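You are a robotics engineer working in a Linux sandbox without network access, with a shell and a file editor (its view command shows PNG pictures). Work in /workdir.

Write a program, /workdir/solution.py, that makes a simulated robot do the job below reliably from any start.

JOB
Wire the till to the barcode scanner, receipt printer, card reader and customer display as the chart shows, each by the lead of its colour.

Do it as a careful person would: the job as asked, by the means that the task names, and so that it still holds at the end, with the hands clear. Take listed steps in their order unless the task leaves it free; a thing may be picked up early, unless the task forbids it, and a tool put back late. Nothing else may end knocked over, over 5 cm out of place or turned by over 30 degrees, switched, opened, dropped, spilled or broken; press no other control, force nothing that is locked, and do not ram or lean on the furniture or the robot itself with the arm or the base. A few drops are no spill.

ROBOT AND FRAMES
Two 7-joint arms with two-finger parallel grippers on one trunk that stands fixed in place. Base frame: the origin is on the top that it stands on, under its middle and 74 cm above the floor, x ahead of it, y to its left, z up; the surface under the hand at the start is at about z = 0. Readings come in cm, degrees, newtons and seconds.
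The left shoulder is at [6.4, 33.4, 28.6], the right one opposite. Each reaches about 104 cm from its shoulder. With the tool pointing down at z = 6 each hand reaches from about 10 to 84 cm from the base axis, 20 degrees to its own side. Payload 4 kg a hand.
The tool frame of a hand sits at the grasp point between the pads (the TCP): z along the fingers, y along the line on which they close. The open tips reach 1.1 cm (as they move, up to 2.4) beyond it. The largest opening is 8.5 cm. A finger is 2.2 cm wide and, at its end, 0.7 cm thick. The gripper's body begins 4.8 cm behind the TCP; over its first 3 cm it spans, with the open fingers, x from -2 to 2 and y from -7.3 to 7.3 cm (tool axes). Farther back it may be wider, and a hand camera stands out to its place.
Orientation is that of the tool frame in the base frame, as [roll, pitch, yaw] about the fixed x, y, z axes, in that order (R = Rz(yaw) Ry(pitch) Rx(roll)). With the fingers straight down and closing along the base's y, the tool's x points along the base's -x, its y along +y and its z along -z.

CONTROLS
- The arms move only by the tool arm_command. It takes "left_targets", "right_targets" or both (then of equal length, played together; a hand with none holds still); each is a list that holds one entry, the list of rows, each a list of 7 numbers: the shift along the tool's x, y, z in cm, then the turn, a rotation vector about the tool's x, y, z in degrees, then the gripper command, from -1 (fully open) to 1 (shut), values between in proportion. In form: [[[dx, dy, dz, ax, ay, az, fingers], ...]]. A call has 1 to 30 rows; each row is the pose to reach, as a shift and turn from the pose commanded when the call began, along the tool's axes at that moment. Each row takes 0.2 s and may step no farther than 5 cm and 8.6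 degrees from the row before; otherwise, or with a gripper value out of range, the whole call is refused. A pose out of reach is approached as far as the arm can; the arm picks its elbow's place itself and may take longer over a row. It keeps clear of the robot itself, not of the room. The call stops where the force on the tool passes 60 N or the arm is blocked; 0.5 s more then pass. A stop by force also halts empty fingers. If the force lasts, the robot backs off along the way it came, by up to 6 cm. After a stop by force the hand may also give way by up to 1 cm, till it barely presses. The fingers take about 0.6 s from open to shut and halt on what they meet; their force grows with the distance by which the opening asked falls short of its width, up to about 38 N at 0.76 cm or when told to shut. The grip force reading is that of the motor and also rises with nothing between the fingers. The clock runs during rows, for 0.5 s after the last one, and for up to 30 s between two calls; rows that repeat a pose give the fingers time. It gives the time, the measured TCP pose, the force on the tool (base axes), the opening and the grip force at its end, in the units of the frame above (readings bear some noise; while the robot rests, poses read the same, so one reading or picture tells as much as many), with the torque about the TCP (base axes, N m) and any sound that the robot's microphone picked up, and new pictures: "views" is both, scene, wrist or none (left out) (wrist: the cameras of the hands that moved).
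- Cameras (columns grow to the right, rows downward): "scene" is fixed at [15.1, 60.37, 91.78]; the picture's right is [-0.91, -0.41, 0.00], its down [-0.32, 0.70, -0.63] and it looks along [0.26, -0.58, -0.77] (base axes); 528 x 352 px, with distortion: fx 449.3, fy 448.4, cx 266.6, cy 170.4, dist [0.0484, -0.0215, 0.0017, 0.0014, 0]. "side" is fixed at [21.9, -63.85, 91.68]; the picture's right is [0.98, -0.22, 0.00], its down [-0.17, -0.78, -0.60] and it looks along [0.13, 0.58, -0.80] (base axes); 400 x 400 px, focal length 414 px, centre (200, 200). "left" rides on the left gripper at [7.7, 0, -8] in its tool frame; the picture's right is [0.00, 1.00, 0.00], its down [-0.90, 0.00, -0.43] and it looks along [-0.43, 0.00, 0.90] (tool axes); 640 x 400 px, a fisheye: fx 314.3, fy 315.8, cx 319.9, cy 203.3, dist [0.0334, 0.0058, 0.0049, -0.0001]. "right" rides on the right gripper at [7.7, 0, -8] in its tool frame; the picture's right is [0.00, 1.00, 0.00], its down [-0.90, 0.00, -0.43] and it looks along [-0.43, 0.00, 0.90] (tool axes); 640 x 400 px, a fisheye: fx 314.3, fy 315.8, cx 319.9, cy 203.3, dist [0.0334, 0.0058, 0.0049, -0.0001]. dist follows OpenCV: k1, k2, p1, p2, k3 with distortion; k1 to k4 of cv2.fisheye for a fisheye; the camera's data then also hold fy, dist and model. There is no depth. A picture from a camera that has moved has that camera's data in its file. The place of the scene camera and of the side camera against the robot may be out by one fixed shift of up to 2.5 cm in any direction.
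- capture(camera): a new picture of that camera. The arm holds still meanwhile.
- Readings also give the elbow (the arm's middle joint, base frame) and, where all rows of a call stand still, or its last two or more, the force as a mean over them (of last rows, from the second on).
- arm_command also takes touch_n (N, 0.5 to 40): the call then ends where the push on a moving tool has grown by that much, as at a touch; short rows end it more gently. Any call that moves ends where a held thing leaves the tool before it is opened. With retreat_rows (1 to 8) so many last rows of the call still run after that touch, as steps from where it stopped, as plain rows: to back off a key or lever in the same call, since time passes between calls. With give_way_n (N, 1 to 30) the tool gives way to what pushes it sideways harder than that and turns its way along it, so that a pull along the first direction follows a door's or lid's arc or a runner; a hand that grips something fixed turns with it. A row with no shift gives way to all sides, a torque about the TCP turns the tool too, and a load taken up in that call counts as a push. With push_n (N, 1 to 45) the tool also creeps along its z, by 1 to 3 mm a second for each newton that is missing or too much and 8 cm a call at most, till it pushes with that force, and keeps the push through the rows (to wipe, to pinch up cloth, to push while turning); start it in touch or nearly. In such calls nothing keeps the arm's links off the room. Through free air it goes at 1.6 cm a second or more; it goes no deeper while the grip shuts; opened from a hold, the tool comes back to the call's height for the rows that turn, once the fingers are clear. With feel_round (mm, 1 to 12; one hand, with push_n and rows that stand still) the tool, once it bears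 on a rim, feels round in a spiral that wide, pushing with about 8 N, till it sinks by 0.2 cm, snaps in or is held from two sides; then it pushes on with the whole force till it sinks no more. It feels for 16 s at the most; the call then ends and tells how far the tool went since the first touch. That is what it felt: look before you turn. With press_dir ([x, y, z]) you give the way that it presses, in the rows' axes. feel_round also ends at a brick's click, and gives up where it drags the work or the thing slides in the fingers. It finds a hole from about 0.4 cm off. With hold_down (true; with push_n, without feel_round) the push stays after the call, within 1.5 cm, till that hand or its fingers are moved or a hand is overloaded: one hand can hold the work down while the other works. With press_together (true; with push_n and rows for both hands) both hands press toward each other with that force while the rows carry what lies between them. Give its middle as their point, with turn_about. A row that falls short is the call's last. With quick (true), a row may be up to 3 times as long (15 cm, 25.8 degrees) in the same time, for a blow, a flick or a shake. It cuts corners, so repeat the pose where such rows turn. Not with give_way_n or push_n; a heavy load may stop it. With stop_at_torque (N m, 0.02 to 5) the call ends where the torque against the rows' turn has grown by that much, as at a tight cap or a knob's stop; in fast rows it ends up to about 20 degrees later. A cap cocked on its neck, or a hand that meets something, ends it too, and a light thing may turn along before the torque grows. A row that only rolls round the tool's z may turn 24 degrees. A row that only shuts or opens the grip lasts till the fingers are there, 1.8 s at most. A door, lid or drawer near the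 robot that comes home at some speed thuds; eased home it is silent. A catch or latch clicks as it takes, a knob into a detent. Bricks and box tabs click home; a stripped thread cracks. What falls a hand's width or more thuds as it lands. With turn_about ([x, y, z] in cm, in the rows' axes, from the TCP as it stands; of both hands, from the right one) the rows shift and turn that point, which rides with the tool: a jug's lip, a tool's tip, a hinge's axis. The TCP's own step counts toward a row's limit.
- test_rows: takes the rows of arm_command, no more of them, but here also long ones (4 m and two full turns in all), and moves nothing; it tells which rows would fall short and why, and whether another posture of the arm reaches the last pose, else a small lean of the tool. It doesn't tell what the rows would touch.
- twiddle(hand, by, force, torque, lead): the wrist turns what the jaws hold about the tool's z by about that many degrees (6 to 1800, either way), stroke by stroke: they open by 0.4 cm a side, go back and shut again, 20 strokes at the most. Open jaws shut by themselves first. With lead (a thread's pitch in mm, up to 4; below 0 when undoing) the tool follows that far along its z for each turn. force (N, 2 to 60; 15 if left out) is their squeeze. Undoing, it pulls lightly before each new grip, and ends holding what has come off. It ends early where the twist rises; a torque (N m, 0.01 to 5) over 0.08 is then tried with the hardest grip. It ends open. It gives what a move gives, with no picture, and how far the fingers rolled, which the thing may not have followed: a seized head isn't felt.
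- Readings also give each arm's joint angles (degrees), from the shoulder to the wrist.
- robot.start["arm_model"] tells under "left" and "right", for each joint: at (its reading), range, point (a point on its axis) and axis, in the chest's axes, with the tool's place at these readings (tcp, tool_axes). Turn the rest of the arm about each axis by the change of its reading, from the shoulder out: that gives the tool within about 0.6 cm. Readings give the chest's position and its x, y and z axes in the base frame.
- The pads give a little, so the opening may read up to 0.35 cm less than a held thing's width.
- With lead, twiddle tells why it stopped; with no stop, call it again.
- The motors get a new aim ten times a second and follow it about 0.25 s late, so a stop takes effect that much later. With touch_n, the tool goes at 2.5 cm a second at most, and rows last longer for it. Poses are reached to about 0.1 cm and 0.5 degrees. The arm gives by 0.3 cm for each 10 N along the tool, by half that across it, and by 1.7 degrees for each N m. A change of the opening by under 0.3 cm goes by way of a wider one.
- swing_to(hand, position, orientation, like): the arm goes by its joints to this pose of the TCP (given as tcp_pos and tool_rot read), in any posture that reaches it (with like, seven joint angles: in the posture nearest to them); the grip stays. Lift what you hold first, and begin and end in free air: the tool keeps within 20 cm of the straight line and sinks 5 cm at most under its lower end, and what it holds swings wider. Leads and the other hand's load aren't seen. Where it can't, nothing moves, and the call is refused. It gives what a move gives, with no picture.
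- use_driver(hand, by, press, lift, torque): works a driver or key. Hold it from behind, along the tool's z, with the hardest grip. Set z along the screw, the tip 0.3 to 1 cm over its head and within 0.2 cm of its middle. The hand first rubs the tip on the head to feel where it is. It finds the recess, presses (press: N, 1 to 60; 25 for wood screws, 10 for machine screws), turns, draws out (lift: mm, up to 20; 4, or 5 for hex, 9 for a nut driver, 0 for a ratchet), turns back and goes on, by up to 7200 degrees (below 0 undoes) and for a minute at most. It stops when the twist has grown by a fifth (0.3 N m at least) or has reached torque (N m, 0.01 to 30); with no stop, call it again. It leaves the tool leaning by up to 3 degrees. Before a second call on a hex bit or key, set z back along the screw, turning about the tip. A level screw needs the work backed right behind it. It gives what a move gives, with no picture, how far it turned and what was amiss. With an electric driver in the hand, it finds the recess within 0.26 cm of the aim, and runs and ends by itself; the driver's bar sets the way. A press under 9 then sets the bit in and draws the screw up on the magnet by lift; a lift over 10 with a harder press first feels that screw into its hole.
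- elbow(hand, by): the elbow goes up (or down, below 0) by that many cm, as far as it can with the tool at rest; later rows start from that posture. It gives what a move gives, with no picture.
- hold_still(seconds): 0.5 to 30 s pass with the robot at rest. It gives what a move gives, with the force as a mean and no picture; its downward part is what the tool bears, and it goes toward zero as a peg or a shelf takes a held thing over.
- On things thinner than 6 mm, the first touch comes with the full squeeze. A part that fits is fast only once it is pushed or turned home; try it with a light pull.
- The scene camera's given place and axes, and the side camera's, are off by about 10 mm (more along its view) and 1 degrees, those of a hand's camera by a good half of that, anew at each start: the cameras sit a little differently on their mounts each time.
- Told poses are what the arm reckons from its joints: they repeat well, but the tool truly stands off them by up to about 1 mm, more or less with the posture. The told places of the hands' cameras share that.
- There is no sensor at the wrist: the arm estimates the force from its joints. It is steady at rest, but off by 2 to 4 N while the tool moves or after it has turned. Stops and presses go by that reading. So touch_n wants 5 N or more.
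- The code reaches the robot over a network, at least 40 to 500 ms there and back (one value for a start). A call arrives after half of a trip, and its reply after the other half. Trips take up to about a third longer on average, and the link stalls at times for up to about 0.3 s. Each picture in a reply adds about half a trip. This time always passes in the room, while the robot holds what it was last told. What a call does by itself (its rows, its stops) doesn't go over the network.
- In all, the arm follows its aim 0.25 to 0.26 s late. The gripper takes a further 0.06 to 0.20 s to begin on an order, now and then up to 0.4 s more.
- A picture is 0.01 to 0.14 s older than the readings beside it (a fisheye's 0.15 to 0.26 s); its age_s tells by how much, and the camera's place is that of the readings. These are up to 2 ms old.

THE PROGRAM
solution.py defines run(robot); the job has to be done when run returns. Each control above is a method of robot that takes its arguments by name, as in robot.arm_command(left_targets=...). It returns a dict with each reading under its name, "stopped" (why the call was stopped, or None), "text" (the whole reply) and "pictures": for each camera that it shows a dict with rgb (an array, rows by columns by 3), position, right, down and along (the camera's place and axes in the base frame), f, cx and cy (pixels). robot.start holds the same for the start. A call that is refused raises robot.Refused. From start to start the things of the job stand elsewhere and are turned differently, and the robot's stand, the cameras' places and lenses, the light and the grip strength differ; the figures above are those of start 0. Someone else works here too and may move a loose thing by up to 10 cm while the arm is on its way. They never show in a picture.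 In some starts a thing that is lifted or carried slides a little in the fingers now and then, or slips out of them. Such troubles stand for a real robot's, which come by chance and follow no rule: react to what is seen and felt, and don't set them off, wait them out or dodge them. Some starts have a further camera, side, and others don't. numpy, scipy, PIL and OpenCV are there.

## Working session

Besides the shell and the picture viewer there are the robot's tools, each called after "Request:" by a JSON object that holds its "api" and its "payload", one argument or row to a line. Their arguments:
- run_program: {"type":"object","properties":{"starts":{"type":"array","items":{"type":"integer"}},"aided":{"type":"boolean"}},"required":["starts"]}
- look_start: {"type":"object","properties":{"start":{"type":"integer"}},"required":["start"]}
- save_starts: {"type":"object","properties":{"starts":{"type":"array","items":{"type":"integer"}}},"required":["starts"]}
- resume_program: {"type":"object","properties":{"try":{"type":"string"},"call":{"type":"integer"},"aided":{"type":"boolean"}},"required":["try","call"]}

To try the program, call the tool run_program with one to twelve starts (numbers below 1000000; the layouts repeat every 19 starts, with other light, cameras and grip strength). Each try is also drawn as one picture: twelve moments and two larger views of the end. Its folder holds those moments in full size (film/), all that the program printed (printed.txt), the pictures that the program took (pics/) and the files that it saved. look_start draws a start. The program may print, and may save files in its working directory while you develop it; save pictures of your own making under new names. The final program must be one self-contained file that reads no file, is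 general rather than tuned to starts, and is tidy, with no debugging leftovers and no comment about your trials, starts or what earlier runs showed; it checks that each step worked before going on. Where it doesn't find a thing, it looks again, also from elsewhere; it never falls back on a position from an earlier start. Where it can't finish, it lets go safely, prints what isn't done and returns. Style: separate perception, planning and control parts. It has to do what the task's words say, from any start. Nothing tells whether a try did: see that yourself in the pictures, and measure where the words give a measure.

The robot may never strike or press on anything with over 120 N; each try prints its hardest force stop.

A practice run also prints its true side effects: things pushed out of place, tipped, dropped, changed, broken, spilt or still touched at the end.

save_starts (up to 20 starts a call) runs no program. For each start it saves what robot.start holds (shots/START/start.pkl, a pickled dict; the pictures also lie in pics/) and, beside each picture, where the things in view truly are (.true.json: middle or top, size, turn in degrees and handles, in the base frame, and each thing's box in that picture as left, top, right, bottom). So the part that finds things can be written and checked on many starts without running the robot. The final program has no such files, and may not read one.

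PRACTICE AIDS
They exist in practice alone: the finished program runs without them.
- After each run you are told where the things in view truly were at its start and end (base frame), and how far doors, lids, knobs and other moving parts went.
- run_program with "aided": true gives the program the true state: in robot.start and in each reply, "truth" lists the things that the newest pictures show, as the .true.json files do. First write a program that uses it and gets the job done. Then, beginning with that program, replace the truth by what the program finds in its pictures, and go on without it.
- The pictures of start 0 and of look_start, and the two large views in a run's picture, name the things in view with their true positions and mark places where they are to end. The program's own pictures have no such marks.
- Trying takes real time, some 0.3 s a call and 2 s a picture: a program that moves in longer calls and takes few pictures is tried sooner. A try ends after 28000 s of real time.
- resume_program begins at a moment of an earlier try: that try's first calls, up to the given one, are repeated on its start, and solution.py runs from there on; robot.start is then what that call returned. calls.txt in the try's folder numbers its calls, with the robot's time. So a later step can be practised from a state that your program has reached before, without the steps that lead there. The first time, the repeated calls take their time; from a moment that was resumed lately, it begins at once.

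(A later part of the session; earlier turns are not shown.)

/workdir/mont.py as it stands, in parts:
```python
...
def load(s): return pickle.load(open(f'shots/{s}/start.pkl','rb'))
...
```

View /tmp/m_scene0.png

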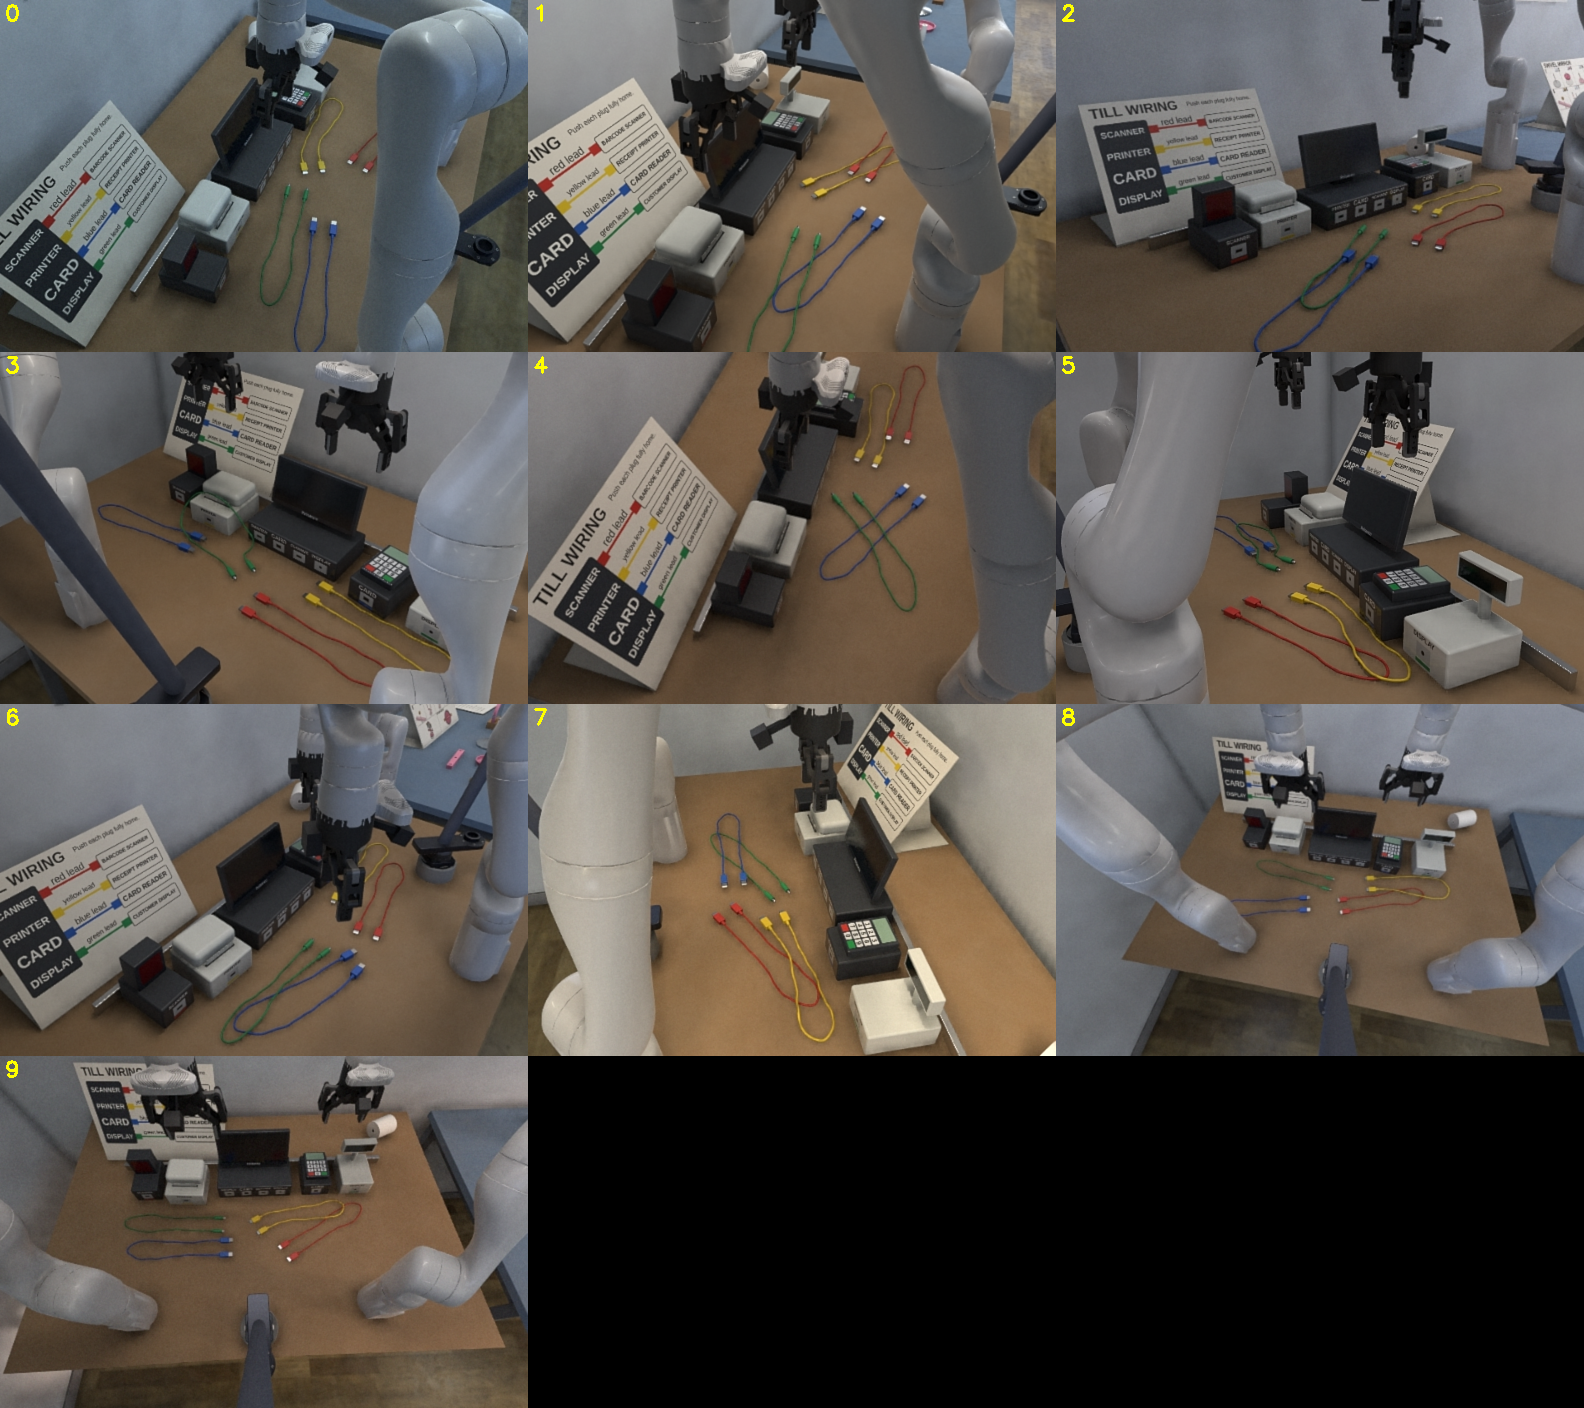

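View /tmp/m_left0.png

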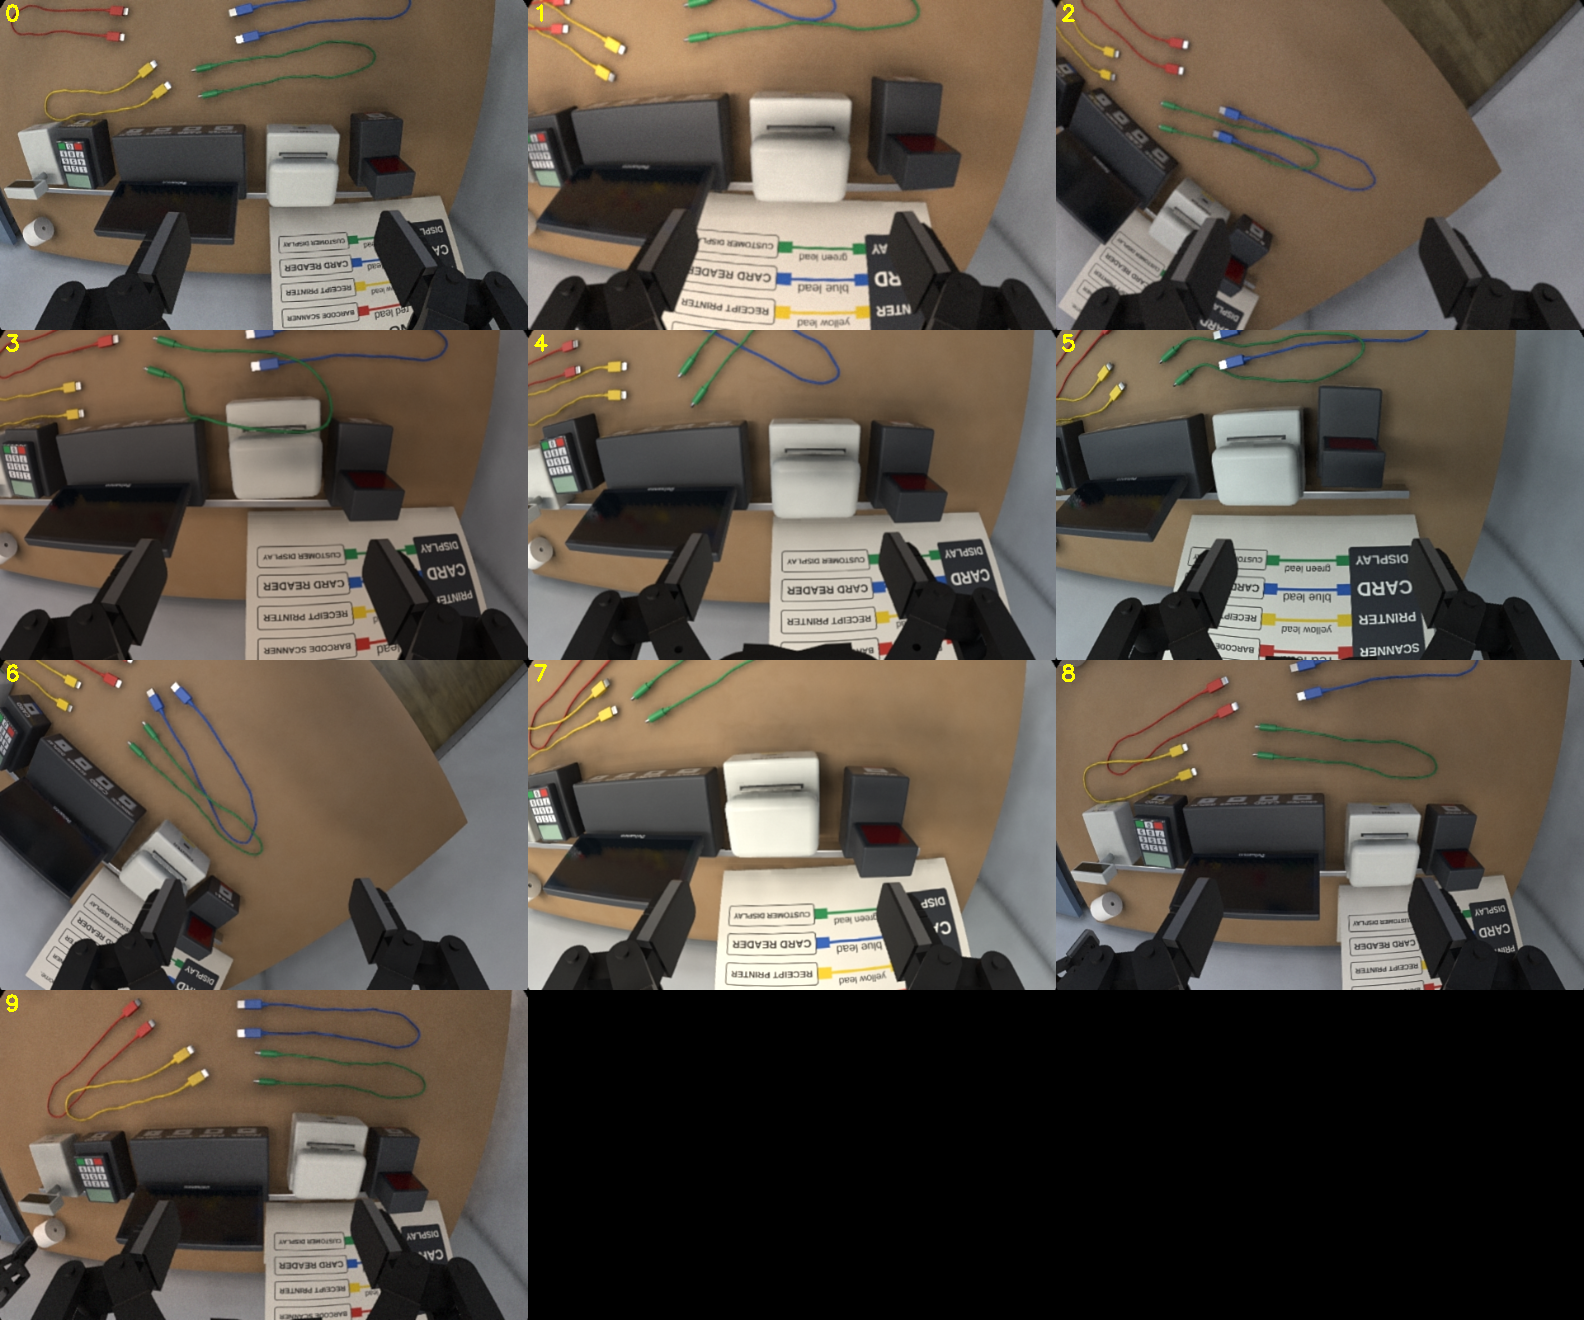

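View /tmp/m_scene1.png

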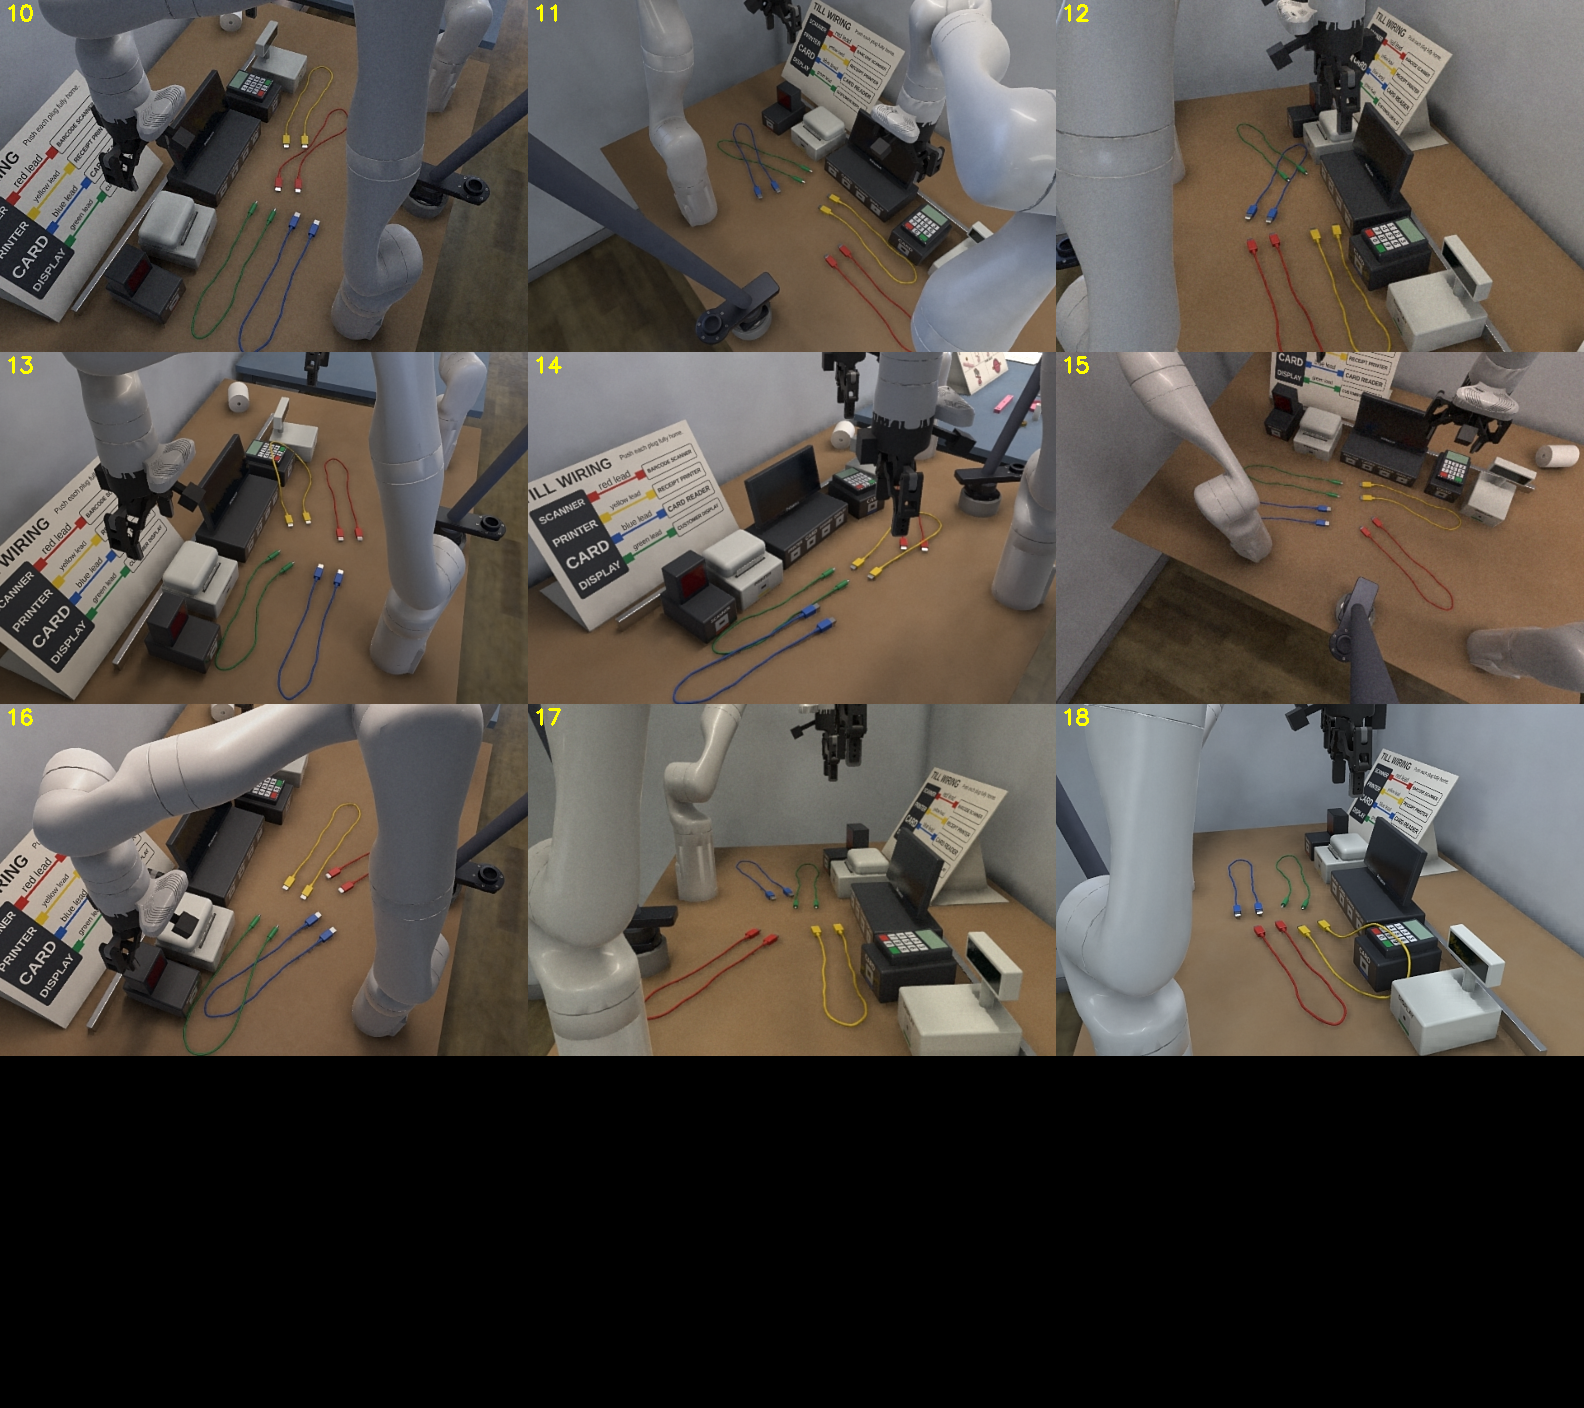

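```bash
cd /workdir; cat > truth.py <<'E'
import json,glob
def truth(s):
    T={}
    for f in sorted(glob.glob(f'shots/{s}/pics/*.true.json')):
        for t in json.load(open(f))['things']:
            T[(t['name'],tuple(t['centre']))]=t
    return sorted(T.values(),key=lambda t:t['name'])
if __name__=='__main__':
  for s in range(19):
    print(s,' | '.join(f"{t['name'].replace(' plug','').replace('receipt ','').replace('customer ','')} {t['centre'][0]:.0f},{t['centre'][1]:.0f},{t['centre'][2]:.1f} y{t.get('yaw',0):.0f}"+(f" t{t.get('tilt')}" if t.get('tilt') not in (0,90) else '') for t in truth(s) if 'lead' not in t['name'] and 'roll' not in t['name']))
  print(set((t['name'],tuple(t.get('size',()))) for s in range(19) for t in truth(s)))
E
python3 truth.py
```

```text
0 blue 27,3,0.7 y-167 | blue 23,2,0.7 y-167 | card reader 47,-31,4.0 y-93 | display 47,-44,7.3 y-89 | green 37,-4,0.6 y-170 | green 32,-5,0.6 y-170 | printer 50,12,4.7 y-90 | red 25,-22,0.6 y-13 | red 20,-21,0.6 y-13 | yellow 36,-13,0.6 y31 | yellow 32,-16,0.6 y31
1 barcode scanner 47,47,6.6 y-87 | blue 24,8,0.7 y164 | blue 19,9,0.7 y164 | card reader 50,-11,4.0 y-90 | display 50,-24,7.3 y-90 | green 35,19,0.6 y-175 | green 30,19,0.6 y-172 | printer 50,32,4.7 y-90 | red 29,-8,0.6 y-13 t89 | red 25,-7,0.6 y-12 | yellow 38,1,0.6 y-33 | yellow 34,4,0.6 y-33
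2 blue 48,34,0.7 y157 | blue 43,36,0.7 y158 | card reader 34,-7,4.0 y-135 | display 25,-17,7.3 y-135 | green 46,21,0.6 y163 | green 41,23,0.6 y162 | printer 65,23,4.7 y-135 | red 34,25,0.6 y-17 | red 29,26,0.6 y-17 | till 48,9,9.7 y-136 | yellow 33,8,0.6 y-23 | yellow 28,10,0.6 y-23
3 barcode scanner 50,46,6.6 y-90 | blue 36,32,0.7 y-172 | blue 31,32,0.7 y-171 | card reader 47,-12,4.0 y-97 | green 36,15,0.6 y157 | green 31,17,0.6 y157 | printer 47,33,4.7 y-87 | red 29,7,0.6 y1 | red 25,7,0.6 y1 | till 50,10,9.7 y-90 | yellow 40,-2,0.6 y-2 | yellow 36,-2,0.6 y-2
4 barcode scanner 50,26,6.6 y-90 | blue 24,-12,0.7 y153 | blue 20,-10,0.7 y154 | card reader 46,-31,4.0 y-88 | green 39,-5,0.6 y-132 | green 34,-6,0.6 y-133 | printer 50,12,4.7 y-90 | red 31,-31,0.6 y0 | red 26,-31,0.6 y0 | till 50,-10,9.7 y-90 | yellow 37,-21,0.6 y-8 | yellow 32,-20,0.6 y-8
5 barcode scanner 46,45,6.6 y-92 | blue 36,29,0.7 y-172 | blue 31,28,0.7 y-172 | card reader 47,-12,4.0 y-96 | display 48,-24,7.3 y-89 | green 37,20,0.6 y-152 | green 33,17,0.6 y-152 | printer 50,32,4.7 y-90 | red 25,4,0.6 y26 | red 20,2,0.6 y26 | yellow 37,5,0.6 y31 | yellow 33,2,0.6 y31
6 blue 33,27,0.7 y116 | blue 32,32,0.7 y130 | card reader 34,-5,4.0 y-141 | display 23,-16,7.3 y-137 | green 41,22,0.6 y133 | green 38,26,0.6 y125 | printer 63,26,4.7 y-139 | red 27,18,0.6 y-33 | red 23,21,0.6 y-33 | till 48,9,9.7 y-134 | yellow 30,7,0.6 y-33 | yellow 26,10,0.6 y-33
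7 barcode scanner 50,46,6.6 y-90 | blue 25,18,0.7 y-180 | blue 20,18,0.7 y-180 | card reader 47,-10,4.0 y-89 | green 34,13,0.6 y-160 | green 30,11,0.6 y-152 | printer 48,31,4.7 y-88 | red 22,8,0.6 y30 | red 18,6,0.6 y30 | till 50,10,9.7 y-90 | yellow 33,4,0.6 y12 | yellow 28,2,0.6 y23
8 blue 24,15,0.7 y-167 | blue 19,14,0.7 y-167 | card reader 47,-15,4.0 y-95 | display 48,-30,7.3 y-90 | green 34,7,0.6 y172 | green 29,8,0.6 y172 | printer 50,28,4.7 y-90 | red 26,1,0.6 y19 | red 21,-1,0.6 y19 | till 48,5,9.7 y-90 | yellow 37,-9,0.6 y13 | yellow 32,-10,0.6 y13
9 blue 27,10,0.7 y179 | blue 22,10,0.7 y179 | card reader 50,-21,4.0 y-90 | display 50,-34,7.3 y-90 | green 35,12,0.6 y176 | green 30,13,0.6 y176 | printer 47,23,4.7 y-94 | red 24,-9,0.6 y31 | red 20,-11,0.6 y31 | till 50,0,9.7 y-90 | yellow 34,0,0.6 y29 | yellow 30,-2,0.6 y29
10 barcode scanner 46,46,6.6 y-92 | blue 25,18,0.7 y-180 | blue 20,18,0.7 y-180 | card reader 50,-11,4.0 y-90 | green 35,19,0.6 y-180 | green 30,19,0.6 y-180 | printer 47,32,4.7 y-82 | red 33,10,0.6 y20 | red 28,8,0.6 y20 | wiring chart 70,38,13.3 y-87 | yellow 36,-3,0.6 y23 | yellow 32,-5,0.6 y23
11 barcode scanner 47,47,6.6 y-85 | blue 27,26,0.7 y169 | blue 22,28,0.7 y163 | card reader 46,-11,4.0 y-88 | green 39,26,0.6 y-162 | green 34,24,0.6 y-159 | printer 50,32,4.7 y-90 | red 29,-2,0.6 y-1 | red 24,-2,0.6 y-1 | till 50,10,9.7 y-90 | yellow 38,12,0.6 y16 | yellow 33,11,0.6 y16
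12 barcode scanner 47,45,6.6 y-90 | blue 28,10,0.7 y149 | blue 24,12,0.7 y149 | card reader 47,-11,4.0 y-84 | green 39,25,0.7 y-158 t88 | green 34,23,0.6 y-163 t91 | printer 50,32,4.7 y-90 | red 27,2,0.6 y4 | red 22,2,0.6 y4 | till 50,10,9.7 y-90 | yellow 40,1,0.6 y-9 | yellow 36,1,0.6 y-1
13 barcode scanner 46,47,6.6 y-89 | blue 26,19,0.7 y-180 | blue 21,19,0.7 y-180 | card reader 50,-11,4.0 y-90 | green 38,18,0.6 y152 | green 33,20,0.6 y152 | printer 50,32,4.7 y-90 | red 24,5,0.6 y22 | red 20,4,0.6 y22 | wiring chart 70,43,13.3 y-93 | yellow 38,5,0.6 y32 | yellow 34,3,0.6 y32
14 blue 49,34,0.7 y122 | blue 47,38,0.7 y121 | card reader 32,-5,4.0 y-150 | display 25,-17,7.3 y-135 | green 44,23,0.6 y126 | green 42,27,0.6 y125 | printer 63,24,4.7 y-137 | red 24,14,0.6 y-14 | red 20,15,0.6 y-14 | till 49,7,9.7 y-135 | yellow 36,20,0.6 y-48 | yellow 33,24,0.6 y-48
15 barcode scanner 50,46,6.6 y-90 | blue 25,20,0.7 y-162 | blue 20,18,0.7 y-162 | card reader 50,-11,4.0 y-90 | green 35,20,0.6 y-169 | green 30,19,0.6 y-169 | printer 47,32,4.7 y-87 | red 27,3,0.6 y-26 | red 23,5,0.6 y-26 | till 50,10,9.7 y-90 | yellow 38,11,0.6 y23 | yellow 34,9,0.6 y23
16 barcode scanner 47,43,6.6 y-89 | blue 24,18,0.7 y149 | blue 20,20,0.7 y149 | card reader 46,-10,4.0 y-89 | green 36,23,0.6 y167 | green 31,24,0.6 y167 | printer 46,31,4.7 y-88 | red 23,4,0.6 y-35 | red 19,7,0.6 y-35 | wiring chart 70,36,13.3 y-93 | yellow 32,10,0.6 y-11 | yellow 27,11,0.6 y-11
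17 barcode scanner 47,47,6.6 y-83 | blue 29,31,0.7 y-159 | blue 24,29,0.7 y-159 | card reader 47,-10,4.0 y-81 | green 35,23,0.6 y174 | green 30,23,0.6 y174 | printer 47,33,4.7 y-88 | red 24,6,0.6 y-38 | red 20,9,0.6 y-38 | wiring chart 70,41,13.3 y-88 | yellow 38,10,0.6 y7 | yellow 34,9,0.6 y7
18 barcode scanner 50,46,6.6 y-90 | blue 24,17,0.7 y178 | blue 20,18,0.7 y178 | card reader 46,-11,4.0 y-84 | green 35,17,0.6 y153 | green 31,19,0.6 y153 | printer 50,32,4.7 y-90 | red 28,9,0.6 y11 | red 23,8,0.6 y11 | wiring chart 70,46,13.3 y-86 | yellow 37,7,0.6 y14 | yellow 32,6,0.6 y14
{('blue lead', ()), ('red plug', (1.7, 1.1, 4.7)), ('till', (25.0, 13.0, 19.3)), ('barcode scanner', (8.5, 13.0, 13.1)), ('wiring chart', (42.0, 19.3, 26.5)), ('card reader', (9.5, 13.0, 8.0)), ('green lead', ()), ('receipt printer', (12.5, 13.0, 9.4)), ('till roll', (8.0, 6.6, 6.6)), ('yellow lead', ()), ('green plug', (1.2, 1.2, 4.8)), ('blue plug', (1.6, 1.4, 5.1)), ('red lead', ()), ('customer display', (10.5, 13.0, 14.5)), ('yellow plug', (1.7, 1.1, 4.7))}
```

```bash
mkdir -p /workdir/dev; cd /workdir; cat > dev/lib0.py <<'E'
import numpy as np, cv2, pickle
from scipy.spatial.transform import Rotation as Rot
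def Rof(rpy): return Rot.from_euler('xyz',rpy,degrees=True).as_matrix()
def rpy(R): return [float(v) for v in Rot.from_matrix(R).as_euler('xyz',degrees=True)]
def toolR(h,t):
    h,t=np.radians([h,t]); f=np.array([np.cos(h),np.sin(h),0]); u=np.array([0,0,1.])
    z=np.sin(t)*f-np.cos(t)*u; x=-np.cos(t)*f-np.sin(t)*u
    return np.column_stack([x,np.cross(z,x),z])
class B:
    def __init__(s,robot):
        s.r=robot; s.last=robot.start; s.g={'left':-1,'right':-1}; s.log=[]
    def pose(s,h): return np.array(s.last[h+'_tcp_pos']),Rof(s.last[h+'_tool_rot'])
    def go(s,h,p,R,g=None,views='none',step=4.,ang=8.,**kw):
        if g is not None: s.g[h]=g
        while True:
            p0,R0=s.pose(h); d=R0.T@(np.array(p)-p0); w=Rot.from_matrix(R0.T@R).as_rotvec(degrees=True)
            n=int(max(1,np.ceil(np.linalg.norm(d)/step),np.ceil(np.linalg.norm(w)/ang)))
            rows=[[*map(float,d*k/n),*map(float,w*k/n),s.g[h]] for k in range(1,min(n,30)+1)]
            s.last=s.r.arm_command(**{h+'_targets':[rows]},views=views if n<=30 else 'none',**kw)
            s.log.append(s.last)
            if n<=30 or s.last['stopped']: break
        print(h,np.round(p,2),'->',s.last[h+'_tcp_pos'],s.last[h+'_tool_rot'],s.last[h+'_joint angles'],s.last[h+'_elbow'],s.last[h+'_contact_force'],s.last[h+'_width'],s.last['stopped'])
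        return s.last
    def save(s): pickle.dump(s.log,open('log.pkl','wb'))
E
cat dev/lib0.py > solution.py; cat >> solution.py <<'E'
def run(robot):
    b=B(robot)
    print(robot.start.get('truth'))
    print([m for m in dir(robot) if not m.startswith('_')])
    r=b.go('left',[30,-9,25],toolR(0,20),views='wrist')
    print(r['text'])
    b.go('left',[36,-9,10],toolR(0,30),views='both')
    b.go('left',[38,-3,6],toolR(0,30),views='wrist')
    b.go('left',[38,-15,6],toolR(0,30),views='wrist')
    b.go('left',[38,12,6],toolR(0,30),views='wrist')
    b.go('left',[36,25,6],toolR(0,30),views='wrist')
    b.go('left',[30,10,20],toolR(0,0),views='none')
    b.go('left',[28,-1,5],toolR(0,0),views='wrist')
    b.go('left',[30,-18,5],toolR(0,0),views='wrist')
    b.go('left',[30,10,25],toolR(0,0),views='none')
    b.go('right',[33,-38,25],toolR(0,20),views='wrist')
    b.go('right',[35,-31,7],toolR(0,30),views='wrist')
    b.go('right',[35,-44,7],toolR(0,30),views='both')
    b.save()
E
```

```text
(no output)
```

Request:
{"api": "run_program", "payload": {
  "starts": [0],
  "aided": true
}}

```text
start 0: the program ran to its end; ended at 25 s after 13 calls; force stops 0; side effects: none; picture: runs/002_start0/film.png
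truly, at the start (base frame, cm): red lead middle [18.8, -37.7, 0.3]; red plug middle [24.9, -22.0, 0.6], turned -13.0 degrees; red plug middle [20.3, -20.9, 0.6], turned -13.0 degrees; yellow lead middle [37.0, -30.5, 0.3]; yellow plug middle [36.2, -13.3, 0.6], turned 31.0 degrees; yellow plug middle [32.1, -15.8, 0.6], turned 31.0 degrees; blue lead middle [21.3, 19.3, 0.3]; blue plug middle [27.4, 3.4, 0.7], turned -167.0 degrees; blue plug middle [22.7, 2.4, 0.7], turned -167.0 degrees; green lead middle [32.0, 12.2, 0.3]; green plug middle [37.2, -3.9, 0.6], turned -170.0 degrees; green plug middle [32.5, -4.7, 0.6], turned -170.0 degrees; customer display middle [47.0, -43.8, 7.3], turned -89.0 degrees; card reader middle [47.0, -31.4, 4.0], turned -93.0 degrees; till roll middle [71.0, -60.0, 3.3], turned -65.0 degrees; receipt printer middle [49.5, 12.5, 4.7], turned -90.0 degrees
truly, at the end (base frame, cm): red lead middle [18.8, -37.7, 0.3]; red plug middle [24.9, -22.0, 0.6], turned -13.0 degrees; red plug middle [20.3, -20.9, 0.6], turned -13.0 degrees; yellow lead middle [37.0, -30.5, 0.3]; yellow plug middle [36.2, -13.3, 0.6], turned 31.0 degrees; yellow plug middle [32.1, -15.8, 0.6], turned 31.0 degrees; blue lead middle [21.3, 19.3, 0.3]; blue plug middle [27.4, 3.4, 0.7], turned -167.0 degrees; blue plug middle [22.7, 2.4, 0.7], turned -167.0 degrees; green lead middle [32.0, 12.2, 0.3]; green plug middle [37.2, -3.9, 0.6], turned -170.0 degrees; green plug middle [32.5, -4.7, 0.6], turned -170.0 degrees; card reader middle [47.0, -31.4, 4.0], turned -93.0 degrees; customer display middle [47.0, -43.8, 7.3], turned -89.0 degrees; receipt printer middle [49.5, 12.5, 4.7], turned -90.0 degrees; barcode scanner middle [46.7, 26.8, 6.6], turned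 -85.0 degrees
left_moment: [0.22, -0.2, -0.2]
left_width: 8.53
left_finger_force: 0.1
left_joint angles: [68.4, 22.0, -5.1, 93.5, 24.3, 60.6, 95.7]
left_elbow: [12.28, 18.6, 67.6]
right_tcp_pos: [53.37, -44.51, 28.76]
right_tool_rot: [180.0, 0.1, 180.0]
right_contact_force: [-0.1, -0.3, -0.1]
right_moment: [0.01, -0.01, -0.09]
right_width: 8.53
right_finger_force: 0.0
right_joint angles: [18.0, 31.7, 54.7, 78.6, -25.7, 82.5, -144.2]
right_elbow: [27.73, -26.8, 64.1]
left joints allow a turn about the tool's z of: [90.0, -320.0]
chest position: [0.02, -0.02, 28.59]
chest axes: [[1.0, 0.0, 0.0], [0.0, 1.0, 0.0], [0.0, 0.0, 1.0]]
left [36 -9 10] -> [35.99, -9.08, 9.99] [179.8, 29.9, -180.0] [76.3, 37.6, 8.2, 105.5, 43.5, 34.6, 73.8] [12.61, 8.11, 61.91] [0.8, -0.9, 0.3] 8.53 None
left [38 -3  6] -> [37.92, -2.99, 5.98] [180.0, 29.8, -180.0] [77.4, 39.5, 17.2, 116.7, 54.0, 19.9, 64.3] [12.39, 6.9, 60.89] [0.2, -0.6, -1.1] 8.53 None
left [ 38 -15   6] -> [38.06, -14.98, 5.92] [-179.9, 30.0, -179.6] [75.1, 47.3, 6.9, 93.6, 41.7, 36.4, 75.3] [14.5, 3.19, 56.99] [1.0, -1.1, -0.5] 8.53 None
left [38 12  6] -> [38.15, 11.98, 6.13] [-180.0, 30.2, 179.7] [93.2, 46.7, 61.3, 141.4, 56.7, -20.8, 72.2] [5.2, 1.98, 57.0] [0.5, 0.4, -0.1] 8.53 None
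left [36 25  6] -> [37.75, 14.41, 6.05] [179.9, 30.2, 179.7] [88.3, 44.1, 57.5, 145.1, 42.4, -21.5, 89.7] [7.71, 3.39, 58.4] [0.4, -1.0, 0.8] 8.53 None
left [30 10 20] -> [30.02, 9.91, 20.05] [-180.0, 0.3, 180.0] [25.9, 12.4, -21.3, 115.2, 5.9, 53.2, 129.7] [14.19, 29.71, 69.7] [0.9, 0.8, -0.2] 8.53 None
left [28 -1  5] -> [27.85, -0.97, 4.97] [179.8, -0.3, -179.9] [45.5, 36.9, -16.2, 113.1, 17.6, 32.7, 106.3] [24.01, 15.5, 62.3] [0.4, 0.3, 0.1] 8.53 None
left [ 30 -18   5] -> [29.98, -17.99, 5.0] [179.8, -0.4, 180.0] [56.3, 51.1, -15.4, 78.8, 14.8, 52.4, 104.7] [24.61, 6.2, 55.11] [0.2, -0.3, 0.6] 8.53 None
left [30 10 25] -> [30.0, 10.15, 24.86] [-179.4, 0.1, 180.0] [25.1, 7.8, -20.2, 110.2, 2.7, 62.0, 133.6] [11.21, 31.19, 70.31] [0.8, 0.3, 1.0] 8.53 None
right [ 33 -38  25] -> [32.99, -38.06, 25.08] [-179.7, 20.1, -179.9] [16.2, -17.0, 24.3, 133.9, 6.5, 41.8, -175.7] [-5.4, -36.92, 68.91] [0.4, -1.1, -0.6] 8.53 None
right [ 35 -31   7] -> [33.7, -35.52, 18.64] [179.8, 23.2, -179.7] [-25.9, -7.3, -13.7, 144.7, -19.1, 20.7, -151.1] [0.79, -31.11, 70.3] [2.1, -0.3, 1.2] 8.53 None
right [ 35 -44   7] -> [33.77, -35.66, 18.4] [179.8, 23.2, -179.8] [-41.2, -7.1, -26.6, 144.6, -25.7, 21.0, -143.1] [1.48, -29.81, 70.29] [1.1, -0.4, 0.9] 8.53 None
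```

```bash
cd /workdir; ls runs/002_start0 runs/002_start0/pics; head -c 1500 runs/002_start0/printed.txt | tail -c 300; grep -n "arm_command" runs/002_start0/printed.txt | cut -c1-400; cat runs/002_start0/calls.txt | cut -c1-150; grep -o "'name': '[a-z ]*'" runs/002_start0/printed.txt | sort | uniq -c
```

```text
runs/002_start0:
calls.txt
film
film.png
log.pkl
pics
printed.txt
solution.py

runs/002_start0/pics:
000_left.json
000_left.png
000_right.json
000_right.png
000_scene.json
000_scene.png
000_side.json
000_side.png
001_left.json
001_left.png
002_left.json
002_left.png
002_scene.json
002_scene.png
003_left.json
003_left.png
004_left.json
004_left.png
005_left.json
005_left.png
006_left.json
006_left.png
009_left.json
009_left.png
010_left.json
010_left.png
013_right.json
013_right.png
014_right.json
014_right.png
016_right.json
016_right.png
016_scene.json
016_scene.png
yaw': -167.0, 'tilt': 90, 'foot_top_z': [0.0, 1.4]}, {'name': 'green lead', 'centre': [32.0, 12.2, 0.3], 'corners': [[32.1, -2.5, 0.6], [36.8, -1.7, 0.6], [30.7, 25.7, 0.2], [28.6, 25.2, 0.2]], 'top_z': 0.6}, {'name': 'green plug', 'centre': [37.2, -3.9, 0.6], 'size': [1.2, 1.2, 4.8], 'yaw': -170.0,1 2.5 s arm_command
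2 4.9 s arm_command
3 5.9 s arm_command
4 7.4 s arm_command
5 9.6 s arm_command
6 10.9 s arm_command
7 13.6 s arm_command
8 15.2 s arm_command
9 16.8 s arm_command
10 19.3 s arm_command
11 21.5 s arm_command
12 23.9 s arm_command
13 25.2 s arm_command
      1 'name': 'blue lead'
      2 'name': 'blue plug'
      1 'name': 'card reader'
      1 'name': 'customer display'
      1 'name': 'green lead'
      2 'name': 'green plug'
      1 'name': 'receipt printer'
      1 'name': 'red lead'
      2 'name': 'red plug'
      1 'name': 'till roll'
      1 'name': 'yellow lead'
      2 'name': 'yellow plug'
```

View /workdir/runs/002_start0/film.png

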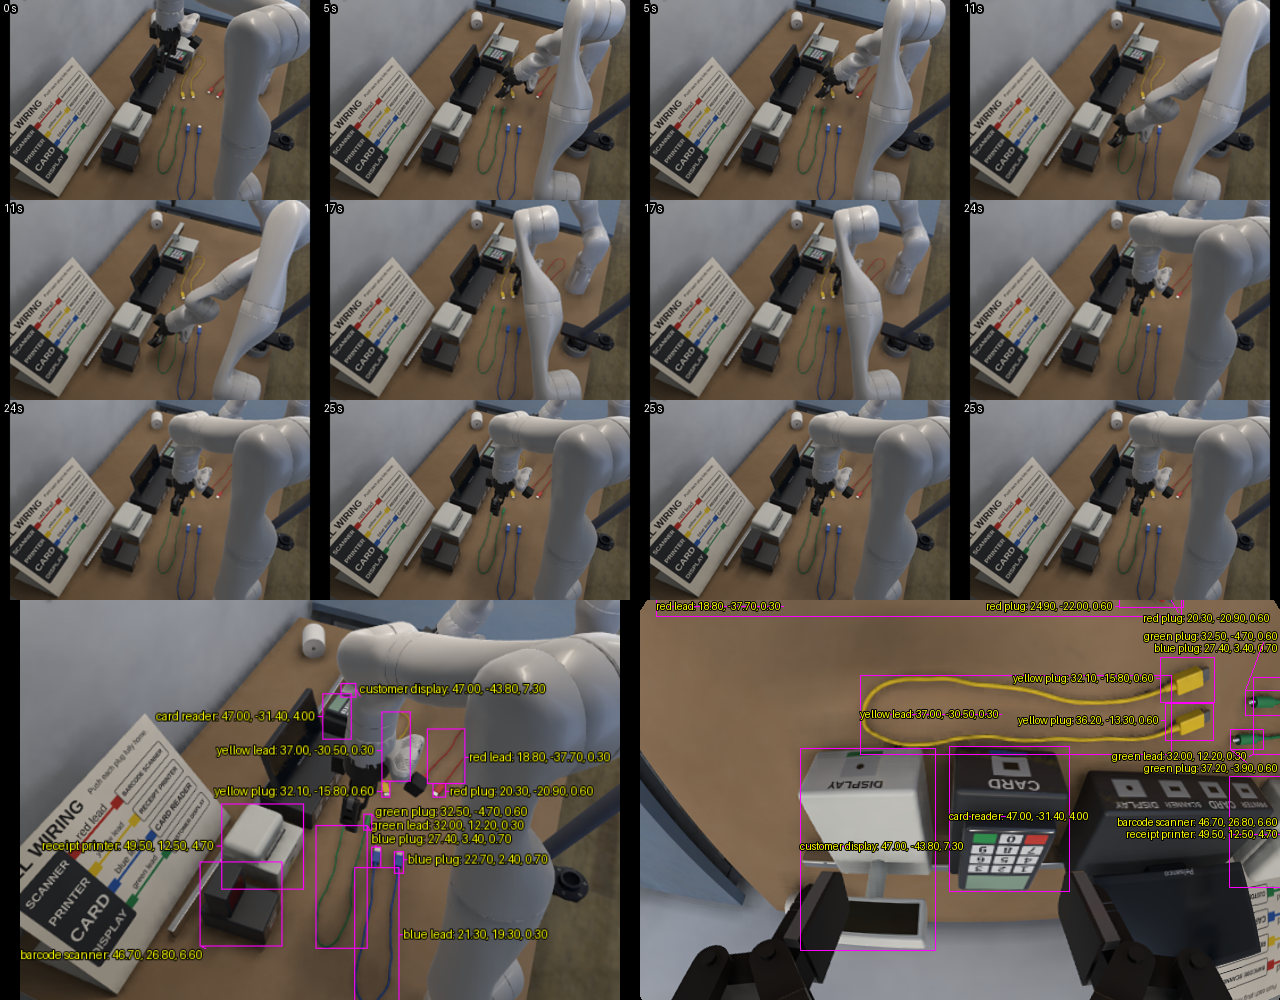

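```bash
cd /workdir; cat > dev/show.py <<'E'
import cv2,sys,numpy as np
# show.py out cols scale files... (rotated upright)
out,cols,sc=sys.argv[1],int(sys.argv[2]),float(sys.argv[3])
ims=[]
for f in sys.argv[4:]:
    im=cv2.imread(f)
    if 'left' in f or 'right' in f: im=im[::-1,::-1].copy()
    im=cv2.resize(im,(int(640*sc),int(400*sc)),interpolation=cv2.INTER_CUBIC if sc>1 else cv2.INTER_AREA)
    cv2.putText(im,f.split('/')[-1][:-4],(5,15),0,0.5,(0,255,255),1)
    ims.append(im)
while len(ims)%cols: ims.append(np.zeros_like(ims[0]))
cv2.imwrite(out,np.vstack([np.hstack(ims[i:i+cols]) for i in range(0,len(ims),cols)]))
E
p=runs/002_start0/pics; python3 dev/show.py /tmp/a.png 2 1.4 $p/002_left.png $p/003_left.png $p/004_left.png $p/005_left.png $p/009_left.png $p/010_left.png; grep -v "^\[{" runs/002_start0/printed.txt | head -8 | cut -c1-600
```

```text
['Refused', 'start']
left [30 -9 25] -> [30.07, -8.93, 25.06] [-179.9, 20.0, 180.0] [68.4, 22.0, -5.1, 93.5, 24.3, 60.6, 95.7] [12.28, 18.6, 67.6] [-1.0, -0.5, 0.1] 8.53 None
time: 2.5
left_tcp_pos: [30.07, -8.93, 25.06]
left_tool_rot: [-179.9, 20.0, 180.0]
left_contact_force: [-1.0, -0.5, 0.1]
left_moment: [0.22, -0.2, -0.2]
left_width: 8.53
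```

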